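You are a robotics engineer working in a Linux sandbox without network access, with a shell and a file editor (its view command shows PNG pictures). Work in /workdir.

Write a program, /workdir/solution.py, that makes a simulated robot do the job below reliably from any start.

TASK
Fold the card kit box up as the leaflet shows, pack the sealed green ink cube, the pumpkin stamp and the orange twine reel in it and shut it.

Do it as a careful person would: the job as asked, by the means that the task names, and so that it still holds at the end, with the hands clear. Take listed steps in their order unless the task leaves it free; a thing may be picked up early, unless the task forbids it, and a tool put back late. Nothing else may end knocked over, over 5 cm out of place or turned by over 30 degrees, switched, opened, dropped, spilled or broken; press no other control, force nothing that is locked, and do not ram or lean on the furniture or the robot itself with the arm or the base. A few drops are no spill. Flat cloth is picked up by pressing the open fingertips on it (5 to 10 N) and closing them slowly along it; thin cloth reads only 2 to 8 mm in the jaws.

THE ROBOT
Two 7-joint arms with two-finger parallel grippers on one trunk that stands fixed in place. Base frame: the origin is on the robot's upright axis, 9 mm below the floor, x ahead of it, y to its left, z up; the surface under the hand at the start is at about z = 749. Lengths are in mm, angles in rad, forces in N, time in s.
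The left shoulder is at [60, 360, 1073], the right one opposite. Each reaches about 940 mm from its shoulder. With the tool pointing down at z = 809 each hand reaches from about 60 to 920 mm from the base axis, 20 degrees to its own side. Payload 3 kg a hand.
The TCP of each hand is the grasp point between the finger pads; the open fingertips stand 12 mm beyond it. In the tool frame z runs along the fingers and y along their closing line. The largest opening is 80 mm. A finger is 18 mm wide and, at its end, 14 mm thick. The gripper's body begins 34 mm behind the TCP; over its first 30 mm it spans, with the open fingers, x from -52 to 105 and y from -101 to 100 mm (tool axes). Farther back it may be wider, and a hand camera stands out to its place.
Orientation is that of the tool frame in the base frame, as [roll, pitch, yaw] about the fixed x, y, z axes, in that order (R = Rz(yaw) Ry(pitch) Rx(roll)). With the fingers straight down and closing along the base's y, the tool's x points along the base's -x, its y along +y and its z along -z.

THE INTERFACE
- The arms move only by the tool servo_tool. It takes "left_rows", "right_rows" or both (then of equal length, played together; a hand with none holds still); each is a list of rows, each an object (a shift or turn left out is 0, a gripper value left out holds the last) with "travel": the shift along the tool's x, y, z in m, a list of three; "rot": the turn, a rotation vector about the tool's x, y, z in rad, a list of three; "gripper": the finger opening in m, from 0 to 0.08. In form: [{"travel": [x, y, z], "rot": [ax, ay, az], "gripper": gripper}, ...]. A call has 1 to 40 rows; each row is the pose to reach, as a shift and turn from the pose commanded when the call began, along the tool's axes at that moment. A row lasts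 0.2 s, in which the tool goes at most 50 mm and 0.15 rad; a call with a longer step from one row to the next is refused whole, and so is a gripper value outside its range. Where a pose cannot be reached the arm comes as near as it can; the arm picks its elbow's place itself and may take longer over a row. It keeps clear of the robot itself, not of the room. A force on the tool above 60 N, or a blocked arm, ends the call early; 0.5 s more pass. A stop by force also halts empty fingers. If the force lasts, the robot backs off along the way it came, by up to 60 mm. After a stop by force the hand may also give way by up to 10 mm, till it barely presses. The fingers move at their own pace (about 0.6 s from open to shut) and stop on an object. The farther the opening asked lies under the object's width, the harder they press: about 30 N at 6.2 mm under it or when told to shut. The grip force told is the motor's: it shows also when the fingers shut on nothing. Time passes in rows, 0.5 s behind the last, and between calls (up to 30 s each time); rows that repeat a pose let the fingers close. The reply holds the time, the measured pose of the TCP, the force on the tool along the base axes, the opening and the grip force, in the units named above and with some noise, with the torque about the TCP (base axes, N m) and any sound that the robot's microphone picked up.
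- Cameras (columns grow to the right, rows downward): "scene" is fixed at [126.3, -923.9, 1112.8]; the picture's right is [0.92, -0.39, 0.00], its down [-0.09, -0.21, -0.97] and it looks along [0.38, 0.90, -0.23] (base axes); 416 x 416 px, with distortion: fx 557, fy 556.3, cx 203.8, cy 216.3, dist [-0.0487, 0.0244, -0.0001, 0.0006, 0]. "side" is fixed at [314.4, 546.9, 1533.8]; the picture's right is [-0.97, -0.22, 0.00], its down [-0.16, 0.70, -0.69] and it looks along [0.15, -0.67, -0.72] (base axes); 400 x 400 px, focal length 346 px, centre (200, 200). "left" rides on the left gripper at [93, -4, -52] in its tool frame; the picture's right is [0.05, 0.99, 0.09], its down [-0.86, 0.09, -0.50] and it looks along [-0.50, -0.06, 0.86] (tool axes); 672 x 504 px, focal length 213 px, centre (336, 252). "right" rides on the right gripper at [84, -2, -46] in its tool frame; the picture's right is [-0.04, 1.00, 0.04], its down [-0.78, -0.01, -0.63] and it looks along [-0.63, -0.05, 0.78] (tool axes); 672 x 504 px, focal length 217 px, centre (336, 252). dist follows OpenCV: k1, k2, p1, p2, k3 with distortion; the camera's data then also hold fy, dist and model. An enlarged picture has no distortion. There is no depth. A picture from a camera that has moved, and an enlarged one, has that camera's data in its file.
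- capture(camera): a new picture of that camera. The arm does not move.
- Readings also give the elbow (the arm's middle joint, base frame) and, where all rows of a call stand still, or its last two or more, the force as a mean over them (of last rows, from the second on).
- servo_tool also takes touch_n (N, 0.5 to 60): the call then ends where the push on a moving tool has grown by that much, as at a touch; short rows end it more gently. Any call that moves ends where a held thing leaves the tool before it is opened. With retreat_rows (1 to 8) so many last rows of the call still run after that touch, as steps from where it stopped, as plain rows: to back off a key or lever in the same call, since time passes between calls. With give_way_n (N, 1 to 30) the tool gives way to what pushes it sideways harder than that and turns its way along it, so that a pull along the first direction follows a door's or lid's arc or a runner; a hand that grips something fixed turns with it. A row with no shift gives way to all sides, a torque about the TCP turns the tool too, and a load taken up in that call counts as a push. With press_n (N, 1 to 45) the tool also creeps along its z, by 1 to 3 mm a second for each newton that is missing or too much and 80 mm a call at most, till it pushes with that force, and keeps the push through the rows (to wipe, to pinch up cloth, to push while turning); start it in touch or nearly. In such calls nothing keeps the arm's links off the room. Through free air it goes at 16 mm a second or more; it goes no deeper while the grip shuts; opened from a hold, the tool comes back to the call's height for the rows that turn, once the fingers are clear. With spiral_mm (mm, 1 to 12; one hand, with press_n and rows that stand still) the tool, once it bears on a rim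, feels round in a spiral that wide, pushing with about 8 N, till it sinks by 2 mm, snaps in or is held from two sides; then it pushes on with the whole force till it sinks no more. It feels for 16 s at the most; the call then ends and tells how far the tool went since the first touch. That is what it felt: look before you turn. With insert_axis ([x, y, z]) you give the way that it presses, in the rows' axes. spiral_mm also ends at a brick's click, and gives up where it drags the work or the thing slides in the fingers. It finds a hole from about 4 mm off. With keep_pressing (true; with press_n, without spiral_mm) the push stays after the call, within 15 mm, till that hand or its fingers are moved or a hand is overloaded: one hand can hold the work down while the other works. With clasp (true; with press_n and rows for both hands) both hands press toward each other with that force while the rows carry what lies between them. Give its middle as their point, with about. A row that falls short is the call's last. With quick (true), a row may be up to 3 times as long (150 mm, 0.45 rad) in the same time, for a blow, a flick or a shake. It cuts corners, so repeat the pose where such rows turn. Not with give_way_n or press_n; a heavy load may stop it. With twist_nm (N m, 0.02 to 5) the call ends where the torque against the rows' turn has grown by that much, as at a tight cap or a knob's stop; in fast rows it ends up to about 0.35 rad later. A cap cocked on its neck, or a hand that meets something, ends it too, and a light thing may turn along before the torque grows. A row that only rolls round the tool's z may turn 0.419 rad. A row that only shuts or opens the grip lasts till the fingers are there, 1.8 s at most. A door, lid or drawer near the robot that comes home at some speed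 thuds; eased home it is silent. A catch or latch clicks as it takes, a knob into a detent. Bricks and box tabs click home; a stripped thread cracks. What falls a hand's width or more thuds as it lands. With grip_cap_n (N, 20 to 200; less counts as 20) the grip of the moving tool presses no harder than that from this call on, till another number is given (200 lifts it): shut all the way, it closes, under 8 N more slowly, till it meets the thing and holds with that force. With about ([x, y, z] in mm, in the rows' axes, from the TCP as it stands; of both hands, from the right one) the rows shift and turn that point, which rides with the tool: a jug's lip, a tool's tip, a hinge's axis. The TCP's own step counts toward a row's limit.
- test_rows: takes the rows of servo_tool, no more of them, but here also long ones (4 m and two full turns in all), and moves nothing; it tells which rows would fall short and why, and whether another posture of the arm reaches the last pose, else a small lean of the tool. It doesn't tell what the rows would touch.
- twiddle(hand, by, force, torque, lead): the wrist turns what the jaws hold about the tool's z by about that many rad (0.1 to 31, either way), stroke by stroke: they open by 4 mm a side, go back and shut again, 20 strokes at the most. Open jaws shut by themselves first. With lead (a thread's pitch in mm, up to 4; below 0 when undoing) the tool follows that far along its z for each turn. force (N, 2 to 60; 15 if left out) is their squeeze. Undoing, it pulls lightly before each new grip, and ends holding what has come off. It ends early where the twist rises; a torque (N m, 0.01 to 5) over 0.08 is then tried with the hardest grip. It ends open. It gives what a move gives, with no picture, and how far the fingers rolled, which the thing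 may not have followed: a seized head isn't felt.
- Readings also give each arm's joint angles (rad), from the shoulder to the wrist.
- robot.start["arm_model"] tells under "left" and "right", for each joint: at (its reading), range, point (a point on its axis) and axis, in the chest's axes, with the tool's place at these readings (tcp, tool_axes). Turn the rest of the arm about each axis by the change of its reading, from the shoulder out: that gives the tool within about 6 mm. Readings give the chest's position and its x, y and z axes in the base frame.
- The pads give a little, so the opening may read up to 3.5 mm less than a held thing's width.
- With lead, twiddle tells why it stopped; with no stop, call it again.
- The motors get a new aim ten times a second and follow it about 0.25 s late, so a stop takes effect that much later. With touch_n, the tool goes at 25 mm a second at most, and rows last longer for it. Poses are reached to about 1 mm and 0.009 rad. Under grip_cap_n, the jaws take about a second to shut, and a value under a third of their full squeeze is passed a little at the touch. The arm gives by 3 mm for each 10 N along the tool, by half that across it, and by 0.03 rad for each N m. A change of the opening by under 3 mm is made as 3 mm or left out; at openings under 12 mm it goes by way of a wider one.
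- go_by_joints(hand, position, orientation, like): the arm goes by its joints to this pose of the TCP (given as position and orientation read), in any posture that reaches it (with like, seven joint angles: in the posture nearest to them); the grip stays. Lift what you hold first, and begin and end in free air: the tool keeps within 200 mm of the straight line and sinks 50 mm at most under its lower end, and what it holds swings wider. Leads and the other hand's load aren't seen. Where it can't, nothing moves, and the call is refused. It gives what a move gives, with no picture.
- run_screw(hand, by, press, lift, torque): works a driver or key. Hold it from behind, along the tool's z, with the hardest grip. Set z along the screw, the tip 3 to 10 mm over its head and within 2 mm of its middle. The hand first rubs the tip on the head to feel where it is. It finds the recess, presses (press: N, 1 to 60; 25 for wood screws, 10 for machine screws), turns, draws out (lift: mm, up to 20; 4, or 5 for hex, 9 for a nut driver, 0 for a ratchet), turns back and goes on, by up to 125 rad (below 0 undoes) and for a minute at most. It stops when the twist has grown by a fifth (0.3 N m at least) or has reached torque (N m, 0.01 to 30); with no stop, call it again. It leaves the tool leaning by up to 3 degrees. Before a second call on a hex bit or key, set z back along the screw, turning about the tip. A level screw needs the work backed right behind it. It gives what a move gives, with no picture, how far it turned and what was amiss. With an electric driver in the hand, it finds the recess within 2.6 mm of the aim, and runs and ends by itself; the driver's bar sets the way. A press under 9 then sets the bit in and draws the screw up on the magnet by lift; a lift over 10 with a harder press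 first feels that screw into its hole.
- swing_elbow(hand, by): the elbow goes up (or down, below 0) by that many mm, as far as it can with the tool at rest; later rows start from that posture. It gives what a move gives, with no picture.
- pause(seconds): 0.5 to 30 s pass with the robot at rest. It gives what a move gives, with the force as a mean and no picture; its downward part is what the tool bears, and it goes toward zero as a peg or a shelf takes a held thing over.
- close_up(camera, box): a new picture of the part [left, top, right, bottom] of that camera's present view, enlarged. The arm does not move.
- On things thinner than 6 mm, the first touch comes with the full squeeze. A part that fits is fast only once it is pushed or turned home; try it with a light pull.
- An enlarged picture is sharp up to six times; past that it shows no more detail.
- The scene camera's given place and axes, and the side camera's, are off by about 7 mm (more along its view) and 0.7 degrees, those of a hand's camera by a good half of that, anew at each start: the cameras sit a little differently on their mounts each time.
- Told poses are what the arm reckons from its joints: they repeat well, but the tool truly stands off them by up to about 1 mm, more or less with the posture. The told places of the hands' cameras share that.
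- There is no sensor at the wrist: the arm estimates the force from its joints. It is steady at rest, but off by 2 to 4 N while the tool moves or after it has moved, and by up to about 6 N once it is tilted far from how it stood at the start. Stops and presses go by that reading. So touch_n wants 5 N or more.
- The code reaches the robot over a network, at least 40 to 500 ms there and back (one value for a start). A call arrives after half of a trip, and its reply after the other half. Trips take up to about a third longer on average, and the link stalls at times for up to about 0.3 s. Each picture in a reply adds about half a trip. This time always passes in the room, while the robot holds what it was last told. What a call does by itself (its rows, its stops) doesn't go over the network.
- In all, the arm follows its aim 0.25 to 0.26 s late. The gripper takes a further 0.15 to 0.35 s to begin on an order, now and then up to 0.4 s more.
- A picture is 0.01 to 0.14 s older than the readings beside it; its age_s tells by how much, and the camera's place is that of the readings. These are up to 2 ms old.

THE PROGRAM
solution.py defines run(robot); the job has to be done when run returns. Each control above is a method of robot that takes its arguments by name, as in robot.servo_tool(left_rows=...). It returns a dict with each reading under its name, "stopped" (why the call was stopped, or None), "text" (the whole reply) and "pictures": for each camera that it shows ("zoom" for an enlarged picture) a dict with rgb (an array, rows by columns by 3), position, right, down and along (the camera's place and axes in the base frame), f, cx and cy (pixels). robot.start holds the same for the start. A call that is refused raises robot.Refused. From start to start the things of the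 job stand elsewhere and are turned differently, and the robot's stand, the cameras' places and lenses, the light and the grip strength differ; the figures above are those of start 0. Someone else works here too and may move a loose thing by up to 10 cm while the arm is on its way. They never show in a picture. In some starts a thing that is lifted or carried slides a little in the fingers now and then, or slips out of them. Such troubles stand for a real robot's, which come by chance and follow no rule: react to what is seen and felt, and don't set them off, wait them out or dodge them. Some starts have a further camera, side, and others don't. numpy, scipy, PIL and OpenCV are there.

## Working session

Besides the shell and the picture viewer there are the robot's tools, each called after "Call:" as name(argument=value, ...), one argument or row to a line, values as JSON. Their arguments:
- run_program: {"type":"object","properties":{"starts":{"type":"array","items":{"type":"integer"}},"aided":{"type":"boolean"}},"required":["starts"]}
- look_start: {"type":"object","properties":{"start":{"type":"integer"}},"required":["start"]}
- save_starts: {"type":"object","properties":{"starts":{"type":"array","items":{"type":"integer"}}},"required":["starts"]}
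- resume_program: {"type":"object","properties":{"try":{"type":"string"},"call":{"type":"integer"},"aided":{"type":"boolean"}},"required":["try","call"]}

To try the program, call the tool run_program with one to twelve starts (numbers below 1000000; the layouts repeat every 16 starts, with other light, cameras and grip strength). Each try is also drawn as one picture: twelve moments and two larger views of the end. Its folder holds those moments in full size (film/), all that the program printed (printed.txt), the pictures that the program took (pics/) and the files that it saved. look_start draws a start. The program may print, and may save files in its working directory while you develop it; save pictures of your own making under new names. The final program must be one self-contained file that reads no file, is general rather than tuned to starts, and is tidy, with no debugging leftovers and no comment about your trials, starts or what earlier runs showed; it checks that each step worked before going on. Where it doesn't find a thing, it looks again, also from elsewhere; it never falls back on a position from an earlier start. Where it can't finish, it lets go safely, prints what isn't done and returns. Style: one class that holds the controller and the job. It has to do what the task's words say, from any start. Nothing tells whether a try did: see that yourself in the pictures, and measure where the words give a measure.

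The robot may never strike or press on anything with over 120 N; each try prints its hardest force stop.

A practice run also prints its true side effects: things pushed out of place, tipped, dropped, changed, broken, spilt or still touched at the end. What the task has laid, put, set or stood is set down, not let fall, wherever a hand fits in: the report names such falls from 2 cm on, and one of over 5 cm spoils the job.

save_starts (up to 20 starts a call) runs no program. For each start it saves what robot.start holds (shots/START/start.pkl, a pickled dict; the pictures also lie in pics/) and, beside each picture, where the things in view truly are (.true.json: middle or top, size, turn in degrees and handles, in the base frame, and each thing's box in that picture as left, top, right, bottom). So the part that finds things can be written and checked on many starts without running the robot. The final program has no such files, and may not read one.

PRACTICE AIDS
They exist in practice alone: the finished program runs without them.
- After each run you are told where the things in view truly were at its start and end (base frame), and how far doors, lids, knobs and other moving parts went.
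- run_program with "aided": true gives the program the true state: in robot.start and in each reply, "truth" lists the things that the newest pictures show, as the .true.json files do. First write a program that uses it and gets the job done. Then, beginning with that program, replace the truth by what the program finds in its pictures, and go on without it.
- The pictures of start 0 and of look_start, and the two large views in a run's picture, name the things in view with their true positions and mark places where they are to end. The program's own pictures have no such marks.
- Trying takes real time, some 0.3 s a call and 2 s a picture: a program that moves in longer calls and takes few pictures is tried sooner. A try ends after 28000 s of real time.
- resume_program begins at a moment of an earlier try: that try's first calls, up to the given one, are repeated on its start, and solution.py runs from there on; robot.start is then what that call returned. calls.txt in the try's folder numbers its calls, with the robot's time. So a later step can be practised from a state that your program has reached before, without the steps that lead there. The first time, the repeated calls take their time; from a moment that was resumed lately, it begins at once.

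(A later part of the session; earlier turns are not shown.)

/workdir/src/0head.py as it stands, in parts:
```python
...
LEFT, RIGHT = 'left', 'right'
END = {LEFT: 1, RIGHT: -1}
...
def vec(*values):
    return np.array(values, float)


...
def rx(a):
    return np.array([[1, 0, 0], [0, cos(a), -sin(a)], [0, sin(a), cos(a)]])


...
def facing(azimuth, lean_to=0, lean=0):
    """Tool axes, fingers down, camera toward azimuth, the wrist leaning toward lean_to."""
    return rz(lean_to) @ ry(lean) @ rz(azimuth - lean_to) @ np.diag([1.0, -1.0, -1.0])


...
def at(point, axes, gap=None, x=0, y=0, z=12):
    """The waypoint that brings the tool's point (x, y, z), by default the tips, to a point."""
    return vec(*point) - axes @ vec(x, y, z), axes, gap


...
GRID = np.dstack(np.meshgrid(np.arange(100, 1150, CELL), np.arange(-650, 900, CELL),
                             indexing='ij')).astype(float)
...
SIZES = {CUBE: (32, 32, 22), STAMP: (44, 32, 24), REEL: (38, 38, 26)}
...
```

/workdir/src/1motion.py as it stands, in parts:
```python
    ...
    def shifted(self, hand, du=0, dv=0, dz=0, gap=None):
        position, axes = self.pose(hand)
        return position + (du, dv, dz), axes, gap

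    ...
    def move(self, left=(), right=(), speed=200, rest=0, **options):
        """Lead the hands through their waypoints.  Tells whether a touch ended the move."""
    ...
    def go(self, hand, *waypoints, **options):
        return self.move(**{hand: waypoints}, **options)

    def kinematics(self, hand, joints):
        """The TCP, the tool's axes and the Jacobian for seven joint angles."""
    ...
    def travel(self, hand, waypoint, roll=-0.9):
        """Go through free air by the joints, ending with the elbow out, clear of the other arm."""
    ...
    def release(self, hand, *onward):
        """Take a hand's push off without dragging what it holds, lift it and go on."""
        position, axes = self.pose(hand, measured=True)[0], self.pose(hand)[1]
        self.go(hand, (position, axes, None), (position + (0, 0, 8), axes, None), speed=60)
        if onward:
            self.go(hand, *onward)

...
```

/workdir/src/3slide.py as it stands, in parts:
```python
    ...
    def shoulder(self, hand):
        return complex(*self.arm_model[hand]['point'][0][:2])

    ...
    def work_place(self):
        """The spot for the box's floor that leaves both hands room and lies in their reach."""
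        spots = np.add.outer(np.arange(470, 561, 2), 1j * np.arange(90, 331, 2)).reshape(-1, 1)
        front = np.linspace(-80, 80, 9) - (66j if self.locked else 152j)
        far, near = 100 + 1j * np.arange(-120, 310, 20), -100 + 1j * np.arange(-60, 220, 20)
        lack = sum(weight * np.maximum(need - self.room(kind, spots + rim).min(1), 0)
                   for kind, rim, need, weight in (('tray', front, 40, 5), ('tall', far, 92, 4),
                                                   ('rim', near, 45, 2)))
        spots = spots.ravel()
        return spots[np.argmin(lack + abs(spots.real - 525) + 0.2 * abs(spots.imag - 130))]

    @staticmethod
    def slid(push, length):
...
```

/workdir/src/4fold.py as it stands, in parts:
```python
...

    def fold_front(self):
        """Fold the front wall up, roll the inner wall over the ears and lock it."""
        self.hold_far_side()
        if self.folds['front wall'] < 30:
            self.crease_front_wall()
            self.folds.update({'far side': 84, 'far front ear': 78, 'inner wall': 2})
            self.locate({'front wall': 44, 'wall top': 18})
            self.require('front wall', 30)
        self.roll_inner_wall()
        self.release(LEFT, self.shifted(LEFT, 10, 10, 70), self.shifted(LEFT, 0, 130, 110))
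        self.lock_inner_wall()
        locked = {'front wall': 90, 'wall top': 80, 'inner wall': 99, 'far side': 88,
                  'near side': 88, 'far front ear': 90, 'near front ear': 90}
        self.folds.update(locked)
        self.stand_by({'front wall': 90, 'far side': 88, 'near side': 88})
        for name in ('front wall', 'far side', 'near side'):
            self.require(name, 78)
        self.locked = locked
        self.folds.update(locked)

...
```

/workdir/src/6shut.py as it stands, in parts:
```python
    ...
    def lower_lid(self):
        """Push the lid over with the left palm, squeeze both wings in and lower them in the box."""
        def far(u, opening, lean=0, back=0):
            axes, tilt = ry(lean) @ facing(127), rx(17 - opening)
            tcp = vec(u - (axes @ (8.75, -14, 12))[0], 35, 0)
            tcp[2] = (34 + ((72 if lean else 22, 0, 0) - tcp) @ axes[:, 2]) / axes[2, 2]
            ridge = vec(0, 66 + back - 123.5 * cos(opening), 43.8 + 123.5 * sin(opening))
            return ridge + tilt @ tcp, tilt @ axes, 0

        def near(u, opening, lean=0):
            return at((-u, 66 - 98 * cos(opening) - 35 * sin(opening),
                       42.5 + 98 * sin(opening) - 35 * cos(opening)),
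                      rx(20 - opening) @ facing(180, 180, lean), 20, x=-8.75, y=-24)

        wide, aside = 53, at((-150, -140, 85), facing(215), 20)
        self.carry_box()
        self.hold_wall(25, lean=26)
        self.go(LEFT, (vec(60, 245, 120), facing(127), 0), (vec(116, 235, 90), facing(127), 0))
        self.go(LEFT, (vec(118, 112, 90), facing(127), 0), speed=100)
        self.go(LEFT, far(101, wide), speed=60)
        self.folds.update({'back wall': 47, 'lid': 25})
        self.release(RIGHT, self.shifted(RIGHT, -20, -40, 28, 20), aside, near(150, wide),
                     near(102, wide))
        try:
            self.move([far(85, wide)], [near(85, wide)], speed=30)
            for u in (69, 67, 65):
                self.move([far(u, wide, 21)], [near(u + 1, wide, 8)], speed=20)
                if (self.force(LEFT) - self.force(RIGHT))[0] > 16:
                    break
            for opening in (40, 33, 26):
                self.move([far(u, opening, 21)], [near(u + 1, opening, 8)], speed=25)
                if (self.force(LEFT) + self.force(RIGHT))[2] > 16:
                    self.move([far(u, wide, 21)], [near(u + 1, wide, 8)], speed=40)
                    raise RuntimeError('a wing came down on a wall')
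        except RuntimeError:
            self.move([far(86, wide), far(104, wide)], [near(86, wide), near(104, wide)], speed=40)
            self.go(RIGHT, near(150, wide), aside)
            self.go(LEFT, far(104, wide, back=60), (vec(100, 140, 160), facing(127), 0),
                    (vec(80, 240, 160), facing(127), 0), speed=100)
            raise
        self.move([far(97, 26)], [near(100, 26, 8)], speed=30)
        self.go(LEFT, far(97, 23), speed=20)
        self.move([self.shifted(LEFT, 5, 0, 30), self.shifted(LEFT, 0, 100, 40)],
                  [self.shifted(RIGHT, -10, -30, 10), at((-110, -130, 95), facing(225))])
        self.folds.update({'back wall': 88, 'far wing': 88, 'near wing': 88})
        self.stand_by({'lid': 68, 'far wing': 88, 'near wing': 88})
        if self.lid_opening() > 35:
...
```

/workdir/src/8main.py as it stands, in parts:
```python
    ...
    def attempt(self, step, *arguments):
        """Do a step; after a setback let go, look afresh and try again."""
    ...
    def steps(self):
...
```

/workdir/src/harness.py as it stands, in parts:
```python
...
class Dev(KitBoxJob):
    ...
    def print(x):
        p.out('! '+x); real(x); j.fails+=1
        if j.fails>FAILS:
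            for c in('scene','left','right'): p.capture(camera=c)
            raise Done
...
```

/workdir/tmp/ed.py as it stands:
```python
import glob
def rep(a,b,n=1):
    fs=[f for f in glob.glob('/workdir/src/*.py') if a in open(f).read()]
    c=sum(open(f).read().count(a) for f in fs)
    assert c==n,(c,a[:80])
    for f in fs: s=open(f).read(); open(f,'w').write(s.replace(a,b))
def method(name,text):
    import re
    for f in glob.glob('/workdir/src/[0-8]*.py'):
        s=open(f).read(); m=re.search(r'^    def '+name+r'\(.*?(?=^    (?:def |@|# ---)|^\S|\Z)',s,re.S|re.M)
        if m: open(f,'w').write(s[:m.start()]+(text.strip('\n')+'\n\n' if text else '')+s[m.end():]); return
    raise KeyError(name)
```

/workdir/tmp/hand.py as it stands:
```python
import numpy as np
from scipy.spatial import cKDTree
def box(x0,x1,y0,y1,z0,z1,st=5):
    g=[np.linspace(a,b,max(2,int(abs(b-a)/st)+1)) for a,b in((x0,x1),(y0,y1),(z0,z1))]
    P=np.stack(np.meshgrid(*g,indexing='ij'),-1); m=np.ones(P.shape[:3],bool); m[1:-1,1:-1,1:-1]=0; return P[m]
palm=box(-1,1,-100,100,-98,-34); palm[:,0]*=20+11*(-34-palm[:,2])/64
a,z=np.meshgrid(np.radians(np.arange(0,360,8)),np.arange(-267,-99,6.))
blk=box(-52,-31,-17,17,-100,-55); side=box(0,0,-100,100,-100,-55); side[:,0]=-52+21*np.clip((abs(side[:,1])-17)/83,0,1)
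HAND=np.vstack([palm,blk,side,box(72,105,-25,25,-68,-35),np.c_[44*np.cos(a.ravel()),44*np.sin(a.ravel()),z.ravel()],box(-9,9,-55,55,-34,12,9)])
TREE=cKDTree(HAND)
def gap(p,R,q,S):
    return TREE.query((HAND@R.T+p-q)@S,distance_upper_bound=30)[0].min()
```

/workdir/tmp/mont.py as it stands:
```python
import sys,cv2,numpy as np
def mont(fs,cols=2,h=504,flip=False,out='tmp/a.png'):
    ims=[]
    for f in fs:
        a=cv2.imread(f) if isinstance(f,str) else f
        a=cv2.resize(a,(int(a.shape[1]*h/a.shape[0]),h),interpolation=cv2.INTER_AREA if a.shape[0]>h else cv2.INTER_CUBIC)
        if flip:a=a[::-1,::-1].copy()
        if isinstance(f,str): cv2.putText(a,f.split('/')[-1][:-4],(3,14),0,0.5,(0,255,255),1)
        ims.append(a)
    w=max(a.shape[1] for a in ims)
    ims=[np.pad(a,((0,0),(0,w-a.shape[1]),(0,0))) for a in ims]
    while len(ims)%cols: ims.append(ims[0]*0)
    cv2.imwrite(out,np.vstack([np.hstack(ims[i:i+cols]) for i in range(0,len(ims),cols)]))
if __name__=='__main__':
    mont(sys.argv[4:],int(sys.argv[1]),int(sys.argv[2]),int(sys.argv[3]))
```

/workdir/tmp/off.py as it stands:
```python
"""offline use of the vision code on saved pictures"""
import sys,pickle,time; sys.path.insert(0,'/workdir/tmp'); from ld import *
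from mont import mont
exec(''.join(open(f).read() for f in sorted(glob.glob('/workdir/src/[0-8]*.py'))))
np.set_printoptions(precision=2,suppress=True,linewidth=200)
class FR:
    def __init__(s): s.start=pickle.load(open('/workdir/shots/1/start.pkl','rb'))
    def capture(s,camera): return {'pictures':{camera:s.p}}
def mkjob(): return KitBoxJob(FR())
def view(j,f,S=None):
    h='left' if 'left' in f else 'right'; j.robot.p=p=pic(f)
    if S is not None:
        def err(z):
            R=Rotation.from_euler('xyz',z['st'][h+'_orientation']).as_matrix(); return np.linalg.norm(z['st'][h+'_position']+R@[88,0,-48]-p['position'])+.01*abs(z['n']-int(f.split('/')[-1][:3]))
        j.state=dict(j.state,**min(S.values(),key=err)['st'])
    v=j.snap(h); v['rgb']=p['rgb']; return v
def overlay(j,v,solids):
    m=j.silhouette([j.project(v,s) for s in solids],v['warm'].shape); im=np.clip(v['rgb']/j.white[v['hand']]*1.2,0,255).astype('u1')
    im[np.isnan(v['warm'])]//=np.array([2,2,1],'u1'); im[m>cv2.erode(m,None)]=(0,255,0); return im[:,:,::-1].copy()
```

View /workdir/runs/070_start18/film.png

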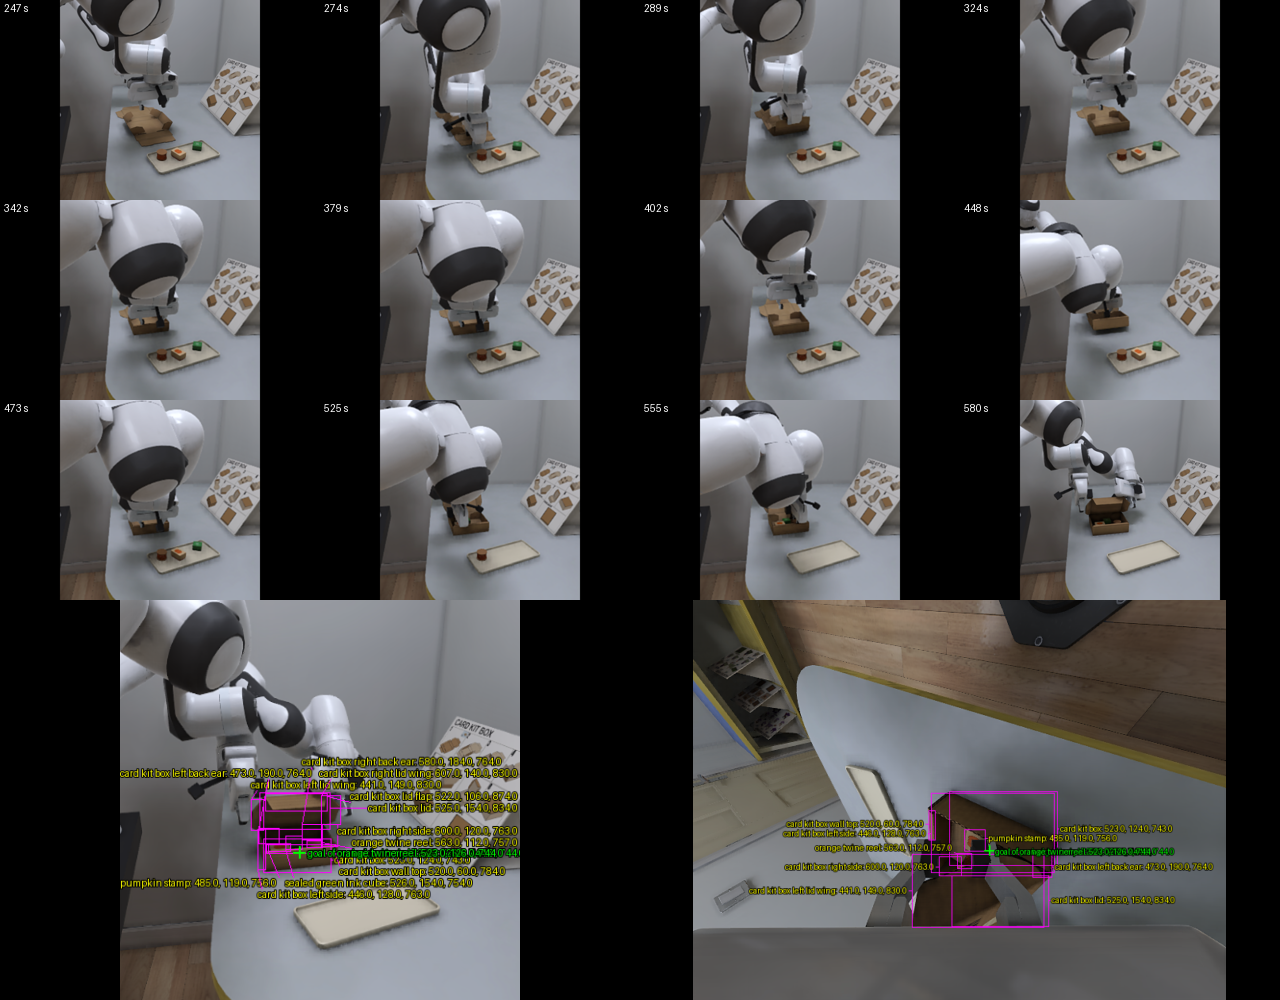

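```bash
cd /workdir; cat tmp/dry.py | head -70
```

```text
"""dry run against a fake robot; vision stubbed"""
from off import *
import hand,traceback
Rot=Rotation
class Fake:
    class Refused(Exception): pass
    def __init__(s): s.start=pickle.load(open('/workdir/shots/1/start.pkl','rb')); s.st=dict(s.start); s.t=0; s.n=0
    def rep(s,**k): s.n+=1; return dict(s.st,**{**dict(text='heard: click, click',stopped=None),**k})
    def servo_tool(s,**k):
        W=[]; names=[f.name for f in traceback.extract_stack()]
        for h in END:
            R=Rot.from_euler('xyz',s.st[h+'_orientation']); n=len(k.get('left_rows') or k['right_rows'])
            W.append([(s.st[h+'_position']+R.apply(x['travel'])*1000,(R*Rot.from_rotvec(x['rot'])).as_matrix()) for x in k.get(h+'_rows',[dict(travel=[0,0,0],rot=[0,0,0])]*n)])
        g=[hand.gap(*a,*b) if np.linalg.norm(a[0]-b[0])<260 else 99 for a,b in zip(*W)]
        if min(g)<6: print('CLOSE %.0f row %d/%d'%(min(g),np.argmin(g),n),[(f.name,f.lineno) for f in traceback.extract_stack() if f.filename=='<string>' and f.name not in('run','go','move','attempt')])
        for h,w in zip(END,W):
            if h+'_rows' in k:
                r=k[h+'_rows']; s.st[h+'_position']=list(w[-1][0]); s.st[h+'_orientation']=list(Rot.from_matrix(w[-1][1]).as_euler('xyz'))
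                P=np.array([[0,0,0]]+[x['travel'] for x in r]); Q=Rot.from_rotvec([[0,0,0]]+[x['rot'] for x in r])
                assert np.linalg.norm(np.diff(P,axis=0),axis=1).max()<=.05 and (Q[:-1].inv()*Q[1:]).magnitude().max()<=.15,'step too long'
                assert all(0<=x.get('gripper',0)<=.08 for x in r); json.dumps(r)
                s.st[h+'_finger_gap']=34
        s.t+=n*.2+.7
        return s.rep(text='as much as was asked',stopped='x') if 'touch_n' in k and 'pick' not in names else s.rep()
    def go_by_joints(s,hand,position,orientation,like=None):
        if like is None: print('no ik',hand,position)
        s.st[hand+'_position']=position; s.st[hand+'_orientation']=orientation; s.t+=2; return s.rep()
    def capture(s,camera): return s.rep()
class Dry(KitBoxJob):
    def locate(s,expected=None,hands=END): s.folds.update(expected or {})
    def calibrate(s,v): return 1
    def search_blank(s,v): s.origin[:2]=460,200; s.yaw=10; return True
    def search_tray(s,v): s.tray=vec(489,-88,-98); return True
    def map_table(s,v): s.clearance={k:np.full(GRID.shape[:2],500.) for k in('tray','tall','rim')}
    def search_goods(s,v): return {n:vec(400+80*i,-100,20,*SIZES[n]) for i,n in enumerate(SIZES)}
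    def fit_good(s,n,v,*a): return v,1
r=Fake(); Dry(r).run(); print('dry: %.0f s, %d calls'%(r.t,r.n))
```

```bash
cd /workdir; cat > tmp/arm.py <<'EOF'
import numpy as np
from scipy.spatial.transform import Rotation
def frames(j,hand,q):
    m=j.arm_model[hand]; turn,shift,L=np.eye(3),np.array(j.state['chest position'],float),[]
    for a,p,t in zip(np.array(m['axis']),np.array(m['point']),np.array(q)-m['at']):
        L.append((turn@a,turn@p+shift)); s=Rotation.from_rotvec(a*t).as_matrix(); turn,shift=turn@s,shift+turn@(p-s@p)
    return L
def balls(j,hand,q):
    L=frames(j,hand,q); a=[x[0] for x in L]; p=[x[1] for x in L]; B=[]
    def cap(n,x,y,r): B.extend((n,z,r) for z in np.linspace(x,y,max(2,int(np.linalg.norm(x-y)/20))))
    cap('upper',p[1],p[2],60); cap('elbow',p[3]-55*a[3],p[3]+55*a[3],60)
    w=p[5]; cap('fore',w-384*a[4],w-200*a[4],58); cap('fore2',w-170*a[4]-SG*60*a[5],w-SG*85*a[5],35); cap('j6',w-SG*80*a[5],w+SG*10*a[5],48)
    cap('j7',p[6]-40*a[6],p[6]+75*a[6],45)
    return B
SG=1
def gap(j,ql,qr):
    A,B=balls(j,'left',ql),balls(j,'right',qr)
    D=np.linalg.norm(np.array([x[1] for x in A])[:,None]-np.array([x[1] for x in B]),axis=2)-np.array([x[2] for x in A])[:,None]-np.array([x[2] for x in B])
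    i,k=np.unravel_index(D.argmin(),D.shape); return round(D.min()),A[i][0],B[k][0]
def follow(j,hand,q,pos,axes):
    lo,hi=np.transpose(j.arm_model[hand]['range']); q=np.array(q,float)
    for _ in range(20):
        t,R,J=j.kinematics(hand,q); e=np.r_[(pos-t)/300,Rotation.from_matrix(axes@R.T).as_rotvec()]
        if np.linalg.norm(e)<2e-3: break
        s=J.T@np.linalg.solve(J@J.T+1e-3*np.eye(6),e); q=np.clip(q+s*min(1,.1/abs(s).max()),lo,hi)
    return q,np.linalg.norm(e)
EOF
cat > tmp/t7.py <<'EOF'
from off import *
import arm
S=json.load(open('runs/070_start18/states.json'))['pics']; ks=sorted(S,key=int)
j=mkjob(); s=S[ks[-1]]['state']; s0=S['353']['state']
for h in END:
    print(h,s0[h+'_joint angles'],s[h+'_joint angles'],s[h+'_elbow']); print(np.array([x[1] for x in arm.frames(j,h,s[h+'_joint angles'])]).round().tolist())
    q=s0[h+'_joint angles']; print(arm.follow(j,h,arm.follow(j,h,q,vec(*s[h+'_position']),Rotation.from_euler('xyz',s[h+'_orientation']).as_matrix())[0],vec(*s[h+'_position']),Rotation.from_euler('xyz',s[h+'_orientation']).as_matrix()))
for arm.SG in(1,-1): print(arm.gap(j,s['left_joint angles'],s['right_joint angles']))
print(j.arm_model['left'])
EOF
python3 tmp/t7.py; tmp/p 66 | head -12 | cut -c1-200; grep -E " w-?[0-9]" runs/066*/printed.txt | grep -oE "^[0-9]+ [a-zA-Z0-9 ]+:| w-?[0-9.]+" | tr '\n' ' '
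```

```text
left [-1.524, 0.668, 1.482, 2.443, -0.927, 0.878, -0.941] [-0.836, 1.215, 1.143, 1.988, -0.785, 0.581, -0.333] [322.2, 537.9, 1150.8]
[[60.0, 360.0, 1073.0], [60.0, 360.0, 1073.0], [259.0, 580.0, 1183.0], [322.0, 538.0, 1151.0], [569.0, 289.0, 973.0], [569.0, 289.0, 973.0], [641.0, 186.0, 916.0]]
(array([-0.8 ,  1.14,  1.1 ,  2.  , -0.66,  0.53, -0.41]), np.float64(0.0014525680517214774))
right [-0.293, 0.89, 1.11, 1.937, -0.951, 0.904, -0.281] [0.534, 0.915, 0.682, 1.471, -0.738, 1.559, 1.419] [282.7, -168.2, 1215.0]
[[60.0, -360.0, 1073.0], [60.0, -360.0, 1073.0], [276.0, -232.0, 1265.0], [283.0, -168.0, 1215.0], [397.0, 174.0, 1058.0], [397.0, 174.0, 1058.0], [410.0, 188.0, 921.0]]
(array([ 0.51,  0.93,  0.71,  1.47, -0.76,  1.57,  1.43]), np.float64(5.650670261083987e-05))
(5, 'j6', 'j6')
(78, 'j6', 'j7')
{'at': [0.18169, -0.01431, 0.1028, 2.11988, 0.00262, 1.0362, 0.28344], 'range': [[-2.86234, 2.86234], [-1.72788, 1.72788], [-2.86234, 2.86234], [0.10472, 3.03687], [-2.86234, 2.86234], [-0.57596, 3.12414], [-3.64774, 2.07694]], 'point': [[60.0, 360.0, 0.0], [60.0, 360.0, 0.0], [55.6, 360.8, 316.0], [134.7, 337.7, 317.1], [492.2, 233.3, 192.4], [492.2, 233.3, 192.4], [576.7, 208.7, 85.3]], 'axis': [[0.0, 0.0, -1.0], [0.1807, 0.9835, 0.0], [0.014, -0.0026, -0.9999], [0.2806, 0.9598, 0.0015], [-0.8259, 0.2407, 0.5098], [0.2793, 0.9602, -0.0009], [0.0006, 0.0007, 1.0]], 'slides': [False, False, False, False, False, False, False], 'tcp': [576.6, 208.6, -14.7], 'tool_axes': [[-1.0, -0.0003, 0.0006], [-0.0003, 1.0, -0.0007], [-0.0006, -0.0007, -1.0]]}
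230 press: r[-0 -74 53] F[2 0 19] g69 | Rs=88 Ls=88 Rbe=88 fw=89 wt=81 iw=98 bw=45 lid=18 Rw=44 Lw=43 fl=92 box[530, 143, 737],2,0
231 press: r[-0 -74 53] F[-0 -0 24] g69 | fw=89
234 push: l[117 -0 94] F[-0 0 -0] g0 | Rbe=90 bw=91 lid=36 box[531, 143, 738],2,1
236 R round: r[-110 5 96] F[-1 -0 1] g19 | lid=34 fl=92 box[531, 138, 737],-1,0
237 clamp: l[103 0 94] F[3 1 1] g0 r[-95 5 96] F[-3 -0 0] g19 | Lbe=90 lid=34 Rw=51 Lw=77 box[523, 140, 741],-6,3
238 clamp: l[90 -5 87] F[7 -1 1] g0 r[-82 6 95] F[-7 -0 1] g19 | Rbe=90 Rw=90 Lw=90 box[526, 141, 741],-7,3
239 clamp: l[90 -4 88] F[11 -0 -1] g0 r[-82 8 95] F[-13 -0 3] g19 | lid=34 Rw=90 Lw=91 box[526, 142, 741],-7,3
241 snap: | Lw=91
242 down: l[90 -12 72] F[11 -0 3] g0 r[-82 -3 80] F[-12 -0 4 ] g19 | Ls=88 lid=48 Rw=92 Lw=90 box[527, 142, 742],-6,4
247 again: r[ 0 -75 69] F[-1 -0 -1] g69 | Rbe=88 Lbe=90 bw=49 Rw=51 box[537, 123, 737],-8,0
250 press: r[ 0 -75 52] F[-0 -1 17] g69 | fw=89 bw=49
251 press: r[ 0 -75 52] F[-0 -0 23] g69 | fw=89 bw=49
230 press:  w-1.1 231 press:  w-1.1 234 push:  w-0.6 236 R round:  w-0.6 237 clamp:  w-0.1  w-0.6 238 clamp:  w-0.1  w-0.7 239 clamp:  w-0.1  w-0.7 242 down:  w-0.2  w-0.7 247 again:  w-0.7 250 press:  w-0.7 251 press:  w-0.7 252 ABORT:  w-0.5  w-0.7 
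```

```bash
cd /workdir; cat > tmp/dry.py <<'EOF'
"""dry run against a fake robot with min-norm IK; vision stubbed.  dry.py [x y [first last]]"""
from off import *
import hand,traceback,arm
Rot=Rotation
class Fake:
    class Refused(Exception): pass
    def __init__(s): s.start=pickle.load(open('/workdir/shots/1/start.pkl','rb')); s.st=dict(s.start); s.t=0; s.n=0; s.M={}
    def rep(s,**k): s.n+=1; return dict(s.st,**{**dict(text='heard: click, click',stopped=None),**k})
    def note(s,kind,val,more=''):
        fs=[f for f in traceback.extract_stack() if f.filename=='<string>' and f.name not in('run','go','move','attempt','shut','fold_front')]; key=(fs[0].name,kind)
        if key not in s.M or val<s.M[key][0]: s.M[key]=(round(val),more,fs[0].lineno)
    def servo_tool(s,**k):
        W=[]; names=[f.name for f in traceback.extract_stack()]
        for h in END:
            R=Rot.from_euler('xyz',s.st[h+'_orientation']); n=len(k.get('left_rows') or k['right_rows'])
            W.append([(s.st[h+'_position']+R.apply(x['travel'])*1000,(R*Rot.from_rotvec(x['rot'])).as_matrix()) for x in k.get(h+'_rows',[dict(travel=[0,0,0],rot=[0,0,0])]*n)])
        for ab in zip(*W):
            for h,w in zip(END,ab):
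                if h+'_rows' in k:
                    q,e=arm.follow(s.job,h,s.st[h+'_joint angles'],*w); s.st[h+'_joint angles']=list(q)
                    if e>.01: s.note('reach',-e*300,h)
            if np.linalg.norm(ab[0][0]-ab[1][0])<330:
                g=hand.gap(*ab[0],*ab[1]); a=arm.gap(s.job,s.st['left_joint angles'],s.st['right_joint angles'])
                if g<6: s.note('hands',g)
                if a[0]<LIM: s.note('arms',a[0],a[1]+'-'+a[2])
            y=arm.frames(s.job,LEFT,s.st['left_joint angles'])[3][1][1]
            if y>590: s.note('elbow',-y)
        for h,w in zip(END,W):
            if h+'_rows' in k:
                r=k[h+'_rows']; s.st[h+'_position']=list(w[-1][0]); s.st[h+'_orientation']=list(Rot.from_matrix(w[-1][1]).as_euler('xyz'))
                P=np.array([[0,0,0]]+[x['travel'] for x in r]); Q=Rot.from_rotvec([[0,0,0]]+[x['rot'] for x in r])
                assert np.linalg.norm(np.diff(P,axis=0),axis=1).max()<=.05 and (Q[:-1].inv()*Q[1:]).magnitude().max()<=.15,'step too long'
                assert all(0<=x.get('gripper',0)<=.08 for x in r); json.dumps(r)
                s.st[h+'_finger_gap']=34
        s.t+=n*.2+.7
        return s.rep(text='as much as was asked',stopped='x') if 'touch_n' in k and 'pick' not in names else s.rep()
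    def go_by_joints(s,hand,position,orientation,like=None):
        if like is None: s.note('noik',0,hand)
        else: s.st[hand+'_joint angles']=like
        s.st[hand+'_position']=position; s.st[hand+'_orientation']=orientation; s.t+=2; return s.rep()
    def capture(s,camera): return s.rep()
class Dry(KitBoxJob):
    def locate(s,expected=None,*a,**k): s.folds.update(expected or {})
    def calibrate(s,v): return 1
    def work_place(s): return s.goal
    def search_blank(s,v): s.origin[:2]=460,200; s.yaw=10; return True
    def search_tray(s,v): s.tray=vec(489,-88,-98); return True
    def map_table(s,v): s.clearance={k:np.full(GRID.shape[:2],500.) for k in('tray','tall','rim')}
    def search_goods(s,v): return {n:vec(400+80*i,-100,20,*SIZES[n]) for i,n in enumerate(SIZES)}
    def fit_good(s,n,v,*a): return v,1
    def check_packed(s,*a): pass
LIM=20
def dry(x=525,y=130,first=0,last=99):
    r=Fake(); r.job=j=Dry(r); j.goal=complex(x,y)
    if first: j.origin[:2]=x,y; j.search_tray(0); j.map_table(0); j.travel(LEFT,at((0,235,150),facing(90))); j.travel(RIGHT,at((0,-75,120),facing(270))); r.M={}
    for st in j.steps()[first:last+1]: j.attempt(*st[1:])
    print('dry %d,%d: %.0f s, %d calls;'%(x,y,r.t,r.n),'; '.join(f'{k[0]}:{v[2]} {k[1]} {v[0]} {v[1]}' for k,v in r.M.items()))
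if __name__=='__main__': dry(*map(int,sys.argv[1:]))
EOF
(for a in "525 130" "480 130" "525 230" "500 320"; do python3 tmp/dry.py $a & done; wait) 2>&1
```

```text
dry 525,130: 505 s, 317 calls; fold_side:819 arms -13 fore2-j7; fold_ears:836 arms -7 fore-j7; hold_far_side:854 arms -8 fore-j7; hold_far_side:857 hands 1 ; crease_front_wall:876 hands 1 ; roll_inner_wall:892 arms 10 j7-j7; roll_inner_wall:892 hands 1 ; release:285 hands 0 ; release:285 arms 0 fore2-j7; tuck_back_ears:969 arms 17 fore-j7; fold_lid_rims:1039 arms -58 fore-j7; fold_lid_rims:1036 elbow -607 ; fold_lid_rims:1039 hands 2 ; raise_lid:1065 elbow -657 ; raise_lid:1065 arms 4 fore-j7; lower_lid:1226 arms -8 j6-j6; tuck_flap:1265 arms -23 fore-j7
dry 480,130: 501 s, 317 calls; fold_side:819 arms -19 fore-j7; fold_ears:837 arms 8 fore-j7; hold_far_side:854 arms -9 fore-j7; hold_far_side:857 hands 2 ; crease_front_wall:876 hands 1 ; roll_inner_wall:892 arms 10 j7-j7; roll_inner_wall:892 hands 1 ; release:285 hands 0 ; release:283 arms 10 j7-j7; fold_lid_rims:1039 arms -39 fore-j7; fold_lid_rims:1036 elbow -600 ; fold_lid_rims:1039 hands 3 ; raise_lid:1065 elbow -656 ; raise_lid:1065 arms 9 fore-j7; lower_lid:1228 arms -15 j6-j6; tuck_flap:1265 arms 3 fore-j7
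dry 525,230: 519 s, 325 calls; fold_side:819 arms -15 fore2-j7; fold_side:819 hands 6 ; fold_ears:836 arms -3 fore-j7; hold_far_side:855 arms -14 fore-j7; hold_far_side:857 hands 1 ; crease_front_wall:876 hands 1 ; roll_inner_wall:892 arms -7 fore2-j7; roll_inner_wall:892 hands 1 ; release:285 hands 0 ; release:285 arms -23 fore2-j7; release:285 elbow -606 ; lock_inner_wall:904 elbow -606 ; stand_by:296 elbow -601 ; fold_lid_rims:1042 reach -352 right; fold_lid_rims:1039 arms -29 fore-j7; fold_lid_rims:1036 elbow -638 ; fold_lid_rims:1039 hands 3 ; raise_lid:1065 elbow -669 ; raise_lid:1065 arms 3 fore-j7; lower_lid:1226 arms 8 j6-j6; lower_lid:1226 reach -7 right; tuck_flap:1265 arms -29 fore-j7; tuck_flap:1265 elbow -595 
dry 500,320: 527 s, 327 calls; lay_out:753 reach -4 right; fold_side:819 arms -15 fore2-j7; fold_side:819 hands 4 ; fold_ears:839 elbow -593 ; fold_ears:837 arms 7 fore-j7; hold_far_side:855 arms -21 fore-j7; hold_far_side:857 hands 1 ; crease_front_wall:876 hands 1 ; roll_inner_wall:892 arms -30 fore2-j7; roll_inner_wall:892 hands 1 ; release:283 hands 0 ; release:285 arms -37 fore2-j7; release:285 elbow -626 ; lock_inner_wall:904 elbow -626 ; stand_by:296 elbow -621 ; tuck_back_ears:968 elbow -597 ; tuck_back_ears:969 arms 17 fore2-j7; crease_back_wall:989 elbow -616 ; fold_lid_rims:1034 reach -83 right; fold_lid_rims:1036 elbow -654 ; fold_lid_rims:1039 hands 3 ; raise_lid:1068 elbow -673 ; pack:1188 reach -40 right; lower_lid:1226 elbow -621 ; lower_lid:1244 reach -372 right; lower_lid:1243 arms 16 j6-j6; tuck_flap:1265 elbow -628 ; tuck_flap:1267 arms -22 fore-j7
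```

```bash
cd /workdir; sed -i "s/w-384\*a\[4\],w-200\*a\[4\]/w+384*a[4],w+200*a[4]/; s/w-170\*a\[4\]-SG/w+170*a[4]-SG/; s/p\[6\]-40\*a\[6\],p\[6\]+75\*a\[6\],45/p[6]+30*a[6],p[6]+140*a[6],44/" tmp/arm.py; sed -i 's/if y>590/if y>640/' tmp/dry.py; python3 tmp/t7.py | grep "^(.*j[67]"; (for a in "525 130" "480 130" "525 230" "500 320"; do python3 tmp/dry.py $a & done; wait) 2>&1; cat tmp/t4.py | head -20
```

```text
(-40, 'j6', 'fore2')
(43, 'j6', 'fore')
dry 525,130: 505 s, 317 calls; fold_side:815 arms -72 j7-fore; fold_ears:833 arms -51 j7-fore; hold_far_side:857 hands 1 ; hold_far_side:857 arms -30 j7-fore; crease_front_wall:876 arms -42 j7-fore; crease_front_wall:876 hands 1 ; roll_inner_wall:892 arms -14 j7-fore; roll_inner_wall:892 hands 1 ; release:285 hands 0 ; release:283 arms -14 j7-fore; fold_lid_rims:1039 hands 2 ; raise_lid:1065 elbow -657 ; lower_lid:1226 arms -70 j6-fore2
dry 480,130: 501 s, 317 calls; fold_side:815 arms -56 j7-fore; fold_ears:833 arms -52 j7-fore; hold_far_side:857 hands 2 ; hold_far_side:857 arms -10 j7-fore; crease_front_wall:876 arms -24 j7-fore; crease_front_wall:876 hands 1 ; roll_inner_wall:892 arms -3 j7-fore; roll_inner_wall:892 hands 1 ; release:285 hands 0 ; release:283 arms -3 j7-fore; fold_lid_rims:1039 hands 3 ; raise_lid:1065 elbow -656 ; lower_lid:1226 arms -71 j6-fore2
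dry 525,230: 519 s, 325 calls; fold_side:815 arms -92 j7-fore; fold_side:819 hands 6 ; fold_ears:833 arms -59 j7-fore; hold_far_side:857 hands 1 ; hold_far_side:857 arms -68 j7-fore; crease_front_wall:876 arms -82 j7-fore; crease_front_wall:876 hands 1 ; roll_inner_wall:889 arms -38 j7-fore; roll_inner_wall:892 hands 1 ; release:285 hands 0 ; release:283 arms -32 j7-fore; lock_inner_wall:916 arms 0 j7-fore; stand_by:296 arms 5 j7-fore; fold_lid_rims:1039 arms -8 j7-fore; fold_lid_rims:1042 reach -352 right; fold_lid_rims:1039 hands 3 ; raise_lid:1065 elbow -669 ; lower_lid:1226 arms -59 fore2-fore2; lower_lid:1226 reach -7 right; tuck_flap:1263 arms 9 j7-fore
dry 500,320: 527 s, 327 calls; lay_out:753 reach -4 right; lay_out:753 arms 11 j6-fore; fold_side:815 arms -95 j7-fore; fold_side:819 hands 4 ; fold_ears:833 arms -64 j7-fore; hold_far_side:857 arms -87 j7-fore; hold_far_side:857 hands 1 ; crease_front_wall:876 arms -89 j7-fore; crease_front_wall:876 hands 1 ; roll_inner_wall:889 arms -66 j7-fore; roll_inner_wall:892 hands 1 ; release:283 hands 0 ; release:283 arms -38 j7-fore; lock_inner_wall:904 arms -19 j7-fore; stand_by:296 arms -14 j7-fore; fold_lid_rims:1033 arms 16 j7-fore; fold_lid_rims:1034 reach -83 right; fold_lid_rims:1036 elbow -654 ; fold_lid_rims:1039 hands 3 ; raise_lid:1068 elbow -673 ; pack:1188 reach -40 right; lower_lid:1244 reach -372 right; lower_lid:1244 arms -38 j7-fore; tuck_flap:1263 arms -18 j7-fore
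from off import *
ims=[]
for d in sorted(glob.glob('runs/067_*')):
    T=truth(d); S=json.load(open(d+'/states.json')); fs=sorted(glob.glob(d+'/pics/0*[th].png'))[2:]; t=T['card kit box']
    j=mkjob(); vs=[view(j,f,S) for f in fs[:5]]
    j.search_blank(vs[:2]); j.origin[2]=t['foot_top_z'][0]; j.calibrate(vs); j.search_tray(vs[:2]); j.map_table(vs[:2]); g=j.work_place()
    t0=time.time(); plan=j.plan_pushes(g); t0=time.time()-t0
    im=np.dstack([j.clearance[k]==0 for k in('rim','tray','tall')]).astype('u1')*200
    px=lambda s:(s[:,:2]-GRID[0,0])[:,::-1]/CELL
    for n,(p,L) in enumerate([(None,0)]+plan):
        if p:
            a=complex(*j.origin[:2])+complex(*p[:2])*np.exp(1j*np.radians(j.yaw)); cv2.circle(im,px(np.array([[a.real,a.imag]]))[0].astype(int),2,(0,255,255),-1)
            s,tu=j.slid(p,L); s*=np.exp(1j*np.radians(j.yaw)); j.origin[:2]+=s.real,s.imag; j.yaw+=np.degrees(tu)
        m=j.silhouette([px(s) for s in j.box_solids()],GRID.shape[:2]); im[m>cv2.erode(m,None)]=(255,255,255) if n==len(plan) else (0,128,255) if n==0 else (110,110,110)
    print(d[-2:],j.tray[:2]-T['kit goods tray']['centre'][:2],g,j.origin[:2],'%.1f t%.1f'%(j.yaw,t0),[(p[0],p[1],p[4],int(L)) for p,L in plan])
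    im=im[::-1,::-1].copy(); cv2.putText(im,d[-2:],(3,15),0,.6,(255,255,0),2); ims.append(im)
mont(ims,4,263)
j.origin=vec(525,130,740); j.yaw=0
for w in (at((0,40,0),outward(LEFT,12)),at((-70,204,0),outward(LEFT,0)),at((0,250,0),facing(180)),at((0,160,70),outward(LEFT,42)),at((118,255,90),facing(127))):
    q=j.posture_for(LEFT,*j.in_base(w),-.9); m=j.arm_model[LEFT]; keep=m['tcp']; m['tcp']=m['point'][3]; print(q,j.kinematics(LEFT,np.r_[q[:3],m['at'][3:]])[0]); m['tcp']=keep
```

```bash
cd /workdir; sed -i "s/; B=\[\]$/; B=[]; a[4]=a[4]*np.sign(a[4]@(p[3]-p[5])); a[6]=a[6]*np.sign(a[6]@(p[5]-p[6]))/" tmp/arm.py; sed -i "s/^print(j.arm_model.*/print(j.arm_model['right']['axis'],j.arm_model['right']['range'])/" tmp/t7.py; python3 tmp/t7.py | tail -3; (for a in "525 130" "480 130" "525 230" "500 320"; do python3 tmp/dry.py $a & done; wait) 2>&1; python3 tmp/t4.py | cut -c1-40 | head -12
```

```text
(5, 'j6', 'j6')
(68, 'j6', 'j7')
[[0.0, 0.0, 1.0], [-0.0974, 0.9952, 0.0], [0.1214, 0.0119, 0.9925], [-0.1764, 0.9843, 0.0098], [0.8034, 0.1497, -0.5763], [-0.1834, 0.983, -0.0002], [0.0003, -0.0001, -1.0]] [[-2.86234, 2.86234], [-1.72788, 1.72788], [-2.86234, 2.86234], [0.10472, 3.03687], [-2.86234, 2.86234], [-0.57596, 3.12414], [-3.64774, 2.07694]]
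dry 525,130: 505 s, 317 calls; hold_far_side:857 hands 1 ; crease_front_wall:876 hands 1 ; roll_inner_wall:892 hands 1 ; release:285 hands 0 ; fold_lid_rims:1039 hands 2 ; raise_lid:1065 elbow -657 ; lower_lid:1226 arms -17 fore2-j7
dry 480,130: 501 s, 317 calls; hold_far_side:857 hands 2 ; crease_front_wall:876 hands 1 ; roll_inner_wall:892 hands 1 ; release:285 hands 0 ; fold_lid_rims:1039 hands 3 ; raise_lid:1065 elbow -656 ; lower_lid:1228 arms -15 j6-j6
dry 525,230: 519 s, 325 calls; fold_side:819 hands 6 ; hold_far_side:857 hands 1 ; crease_front_wall:876 hands 1 ; roll_inner_wall:892 hands 1 ; release:285 hands 0 ; fold_lid_rims:1042 reach -352 right; fold_lid_rims:1039 hands 3 ; raise_lid:1065 elbow -669 ; lower_lid:1226 arms -17 fore2-j7; lower_lid:1226 reach -7 right
dry 500,320: 527 s, 327 calls; lay_out:753 reach -4 right; fold_side:819 hands 4 ; hold_far_side:857 hands 1 ; crease_front_wall:876 hands 1 ; roll_inner_wall:892 hands 1 ; release:283 hands 0 ; fold_lid_rims:1034 reach -83 right; fold_lid_rims:1036 elbow -654 ; fold_lid_rims:1039 hands 3 ; raise_lid:1068 elbow -673 ; pack:1188 reach -40 right; lower_lid:1244 reach -372 right; lower_lid:1243 arms -5 j6-j7
16 [0. 2.] (524+130j) [525.34 131.7 ] -0
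18 [ 4. -2.] (524+130j) [519.84 138.13] 
19 [-6.  2.] (524+130j) [522.83 134.65] 
20 [ 2. -6.] (524+130j) [523.63 135.34] 
21 [-1. -2.] (524+210j) [526.59 214.39] 
22 [ 2. -1.] (524+130j) [524.87 137.64] 
24 [-2. -3.] (500+170j) [501.41 177.02] 
25 [ 3. -1.] (540+130j) [542.17 138.2 ] 
27 [1. 0.] (524+322j) [522.99 334.48] -0
28 [ 1. -2.] (524+130j) [523.51 136.47] 
29 [-2. -7.] (524+130j) [522.6  126.88] 
30 [ 1. -6.] (524+210j) [521.83 213.1 ] 
```

```bash
cd /workdir; cat > tmp/t8.py <<'EOF'
import dry as D
from dry import *
D.LIM=99
from multiprocessing import Pool
def f(a):
    x,y,rl,rr=a
    r=Fake(); r.job=j=Dry(r); j.goal=complex(x,y); j.origin[:2]=x,y; j.search_tray(0); j.map_table(0)
    j.travel(LEFT,at((0,235,150),facing(90)),rl); j.travel(RIGHT,at((0,-75,120),facing(270)),rr); r.M={}
    j.stand_by=lambda e=None: j.folds.update(e or {})
    j.lower_lid()
    return f'{a} '+'; '.join(f'{k[0][:3]}{v[2]} {k[1]} {v[0]} {v[1]}' for k,v in r.M.items())
if __name__=='__main__':
    print('\n'.join(Pool(8).map(f,[(x,y,rl,rr) for x,y in((525,130),(490,220)) for rl in(-.9,-.5,-.2,.1) for rr in(-.9,-.4)])))
EOF
nproc; python3 tmp/t8.py
```

```text
2
(525, 130, -0.9, -0.9) low1226 arms -20 fore2-j7
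(525, 130, -0.9, -0.4) low1226 arms -20 fore2-j7
(525, 130, -0.5, -0.9) low1226 arms -21 j6-j6
(525, 130, -0.5, -0.4) low1226 arms -16 fore2-j7
(525, 130, -0.2, -0.9) low1226 arms -30 j6-j6
(525, 130, -0.2, -0.4) low1226 arms -9 j6-j6
(525, 130, 0.1, -0.9) low1243 arms -21 fore2-j6
(525, 130, 0.1, -0.4) low1243 arms 9 fore2-j6
(490, 220, -0.9, -0.9) low1226 arms -24 fore2-j7
(490, 220, -0.9, -0.4) low1226 arms -24 fore2-j7
(490, 220, -0.5, -0.9) low1226 arms -31 j6-j6
(490, 220, -0.5, -0.4) low1226 arms -13 j6-j6
(490, 220, -0.2, -0.9) low1226 arms -34 j6-j6
(490, 220, -0.2, -0.4) low1226 arms -16 j6-j6
(490, 220, 0.1, -0.9) low1226 arms -34 j6-j6
(490, 220, 0.1, -0.4) low1226 arms -16 j6-j6
```

```bash
cd /workdir; cat > tmp/e.py <<'EOF'
from ed import *
rep("rx(20 - opening) @ facing(180, 180, lean)","rx(7 - opening / 2) @ facing(180, 180, lean)")
EOF
python3 tmp/e.py; sed -i 's/for rl in(-.9,-.5,-.2,.1) for rr in(-.9,-.4)/for rl in(-1.3,-.9,-.6) for rr in(-1.3,-.9,-.6)/' tmp/t8.py; python3 tmp/t8.py
```

```text
(525, 130, -1.3, -1.3) low1218 elbow -651 ; low1226 arms 10 j6-j7
(525, 130, -1.3, -0.9) low1218 elbow -651 ; low1226 arms 10 j6-j7
(525, 130, -1.3, -0.6) low1218 elbow -651 ; low1226 arms 10 j6-j7
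(525, 130, -0.9, -1.3) low1226 arms -4 j6-j7
(525, 130, -0.9, -0.9) low1226 arms -4 j6-j7
(525, 130, -0.9, -0.6) low1226 arms -4 j6-j7
(525, 130, -0.6, -1.3) low1226 arms -6 j6-j7
(525, 130, -0.6, -0.9) low1226 arms -6 j6-j7
(525, 130, -0.6, -0.6) low1226 arms -6 j6-j7
(490, 220, -1.3, -1.3) low1218 elbow -663 ; low1226 arms 1 j6-j7
(490, 220, -1.3, -0.9) low1218 elbow -663 ; low1226 arms 1 j6-j7
(490, 220, -1.3, -0.6) low1218 elbow -663 ; low1226 arms 1 j6-j7
(490, 220, -0.9, -1.3) low1226 arms -6 j6-j7
(490, 220, -0.9, -0.9) low1226 arms -6 j6-j7
(490, 220, -0.9, -0.6) low1226 arms -6 j6-j7
(490, 220, -0.6, -1.3) low1243 arms -13 j6-j6
(490, 220, -0.6, -0.9) low1226 arms -6 fore2-j7
(490, 220, -0.6, -0.6) low1226 arms -6 fore2-j7
```

```bash
cd /workdir; cat > tmp/e.py <<'EOF'
from ed import *
rep('''        self.folds.update({'back wall': 47, 'lid': 25})
        self.release(RIGHT, self.shifted(RIGHT, -20, -40, 28, 20), aside, near(150, wide),
                     near(102, wide))
        try:
''','''        self.release(RIGHT, self.shifted(RIGHT, -20, -40, 28, 20), aside)
        try:
            self.folds.update({'back wall': 90, 'lid': 35})
            self.locate()
            self.move([far(101, wide)], [near(150, wide), near(104, wide)])
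''')
rep('''        except RuntimeError:
            self.move([far(86, wide), far(104, wide)], [near(86, wide), near(104, wide)], speed=40)
            self.go(RIGHT, near(150, wide), aside)
''','''        except RuntimeError:
            self.folds.update({'back wall': 47, 'lid': 25})
            self.move([far(104, wide)], [self.shifted(RIGHT, -40)], speed=40)
            self.go(RIGHT, self.shifted(RIGHT, -30), aside)
''')
rep('''        front = np.linspace(-80, 80, 9) - (66j if self.locked else 152j)
''','''        front = np.linspace(-80, 80, 9) - (52j if self.locked else 152j)
''')
rep('''        spots = spots.ravel()
''','''        spots = spots.ravel()
        farthest = spots + (128j if self.locked else 20j)
        lack += 3 * np.maximum(abs(farthest - self.shoulder(RIGHT)) - 810, 0)
''')
EOF
python3 tmp/e.py; ./mk from=070_start18:13 fails=0; head -3 runs/070_start18/calls.txt; tail -2 runs/070_start18/calls.txt
```

```text
dry 525,130: 506 s, 318 calls; hold_far_side:859 hands 1 ; crease_front_wall:878 hands 1 ; roll_inner_wall:894 hands 1 ; release:285 hands 0 ; fold_lid_rims:1041 hands 2 ; raise_lid:1067 elbow -657 ; lower_lid:1229 arms -6 j6-j7
resume 070_start18 call 353
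1 2.6 s servo_tool
2 2.7 s capture
3 3.0 s capture
364 579.3 s capture
365 579.5 s capture
```

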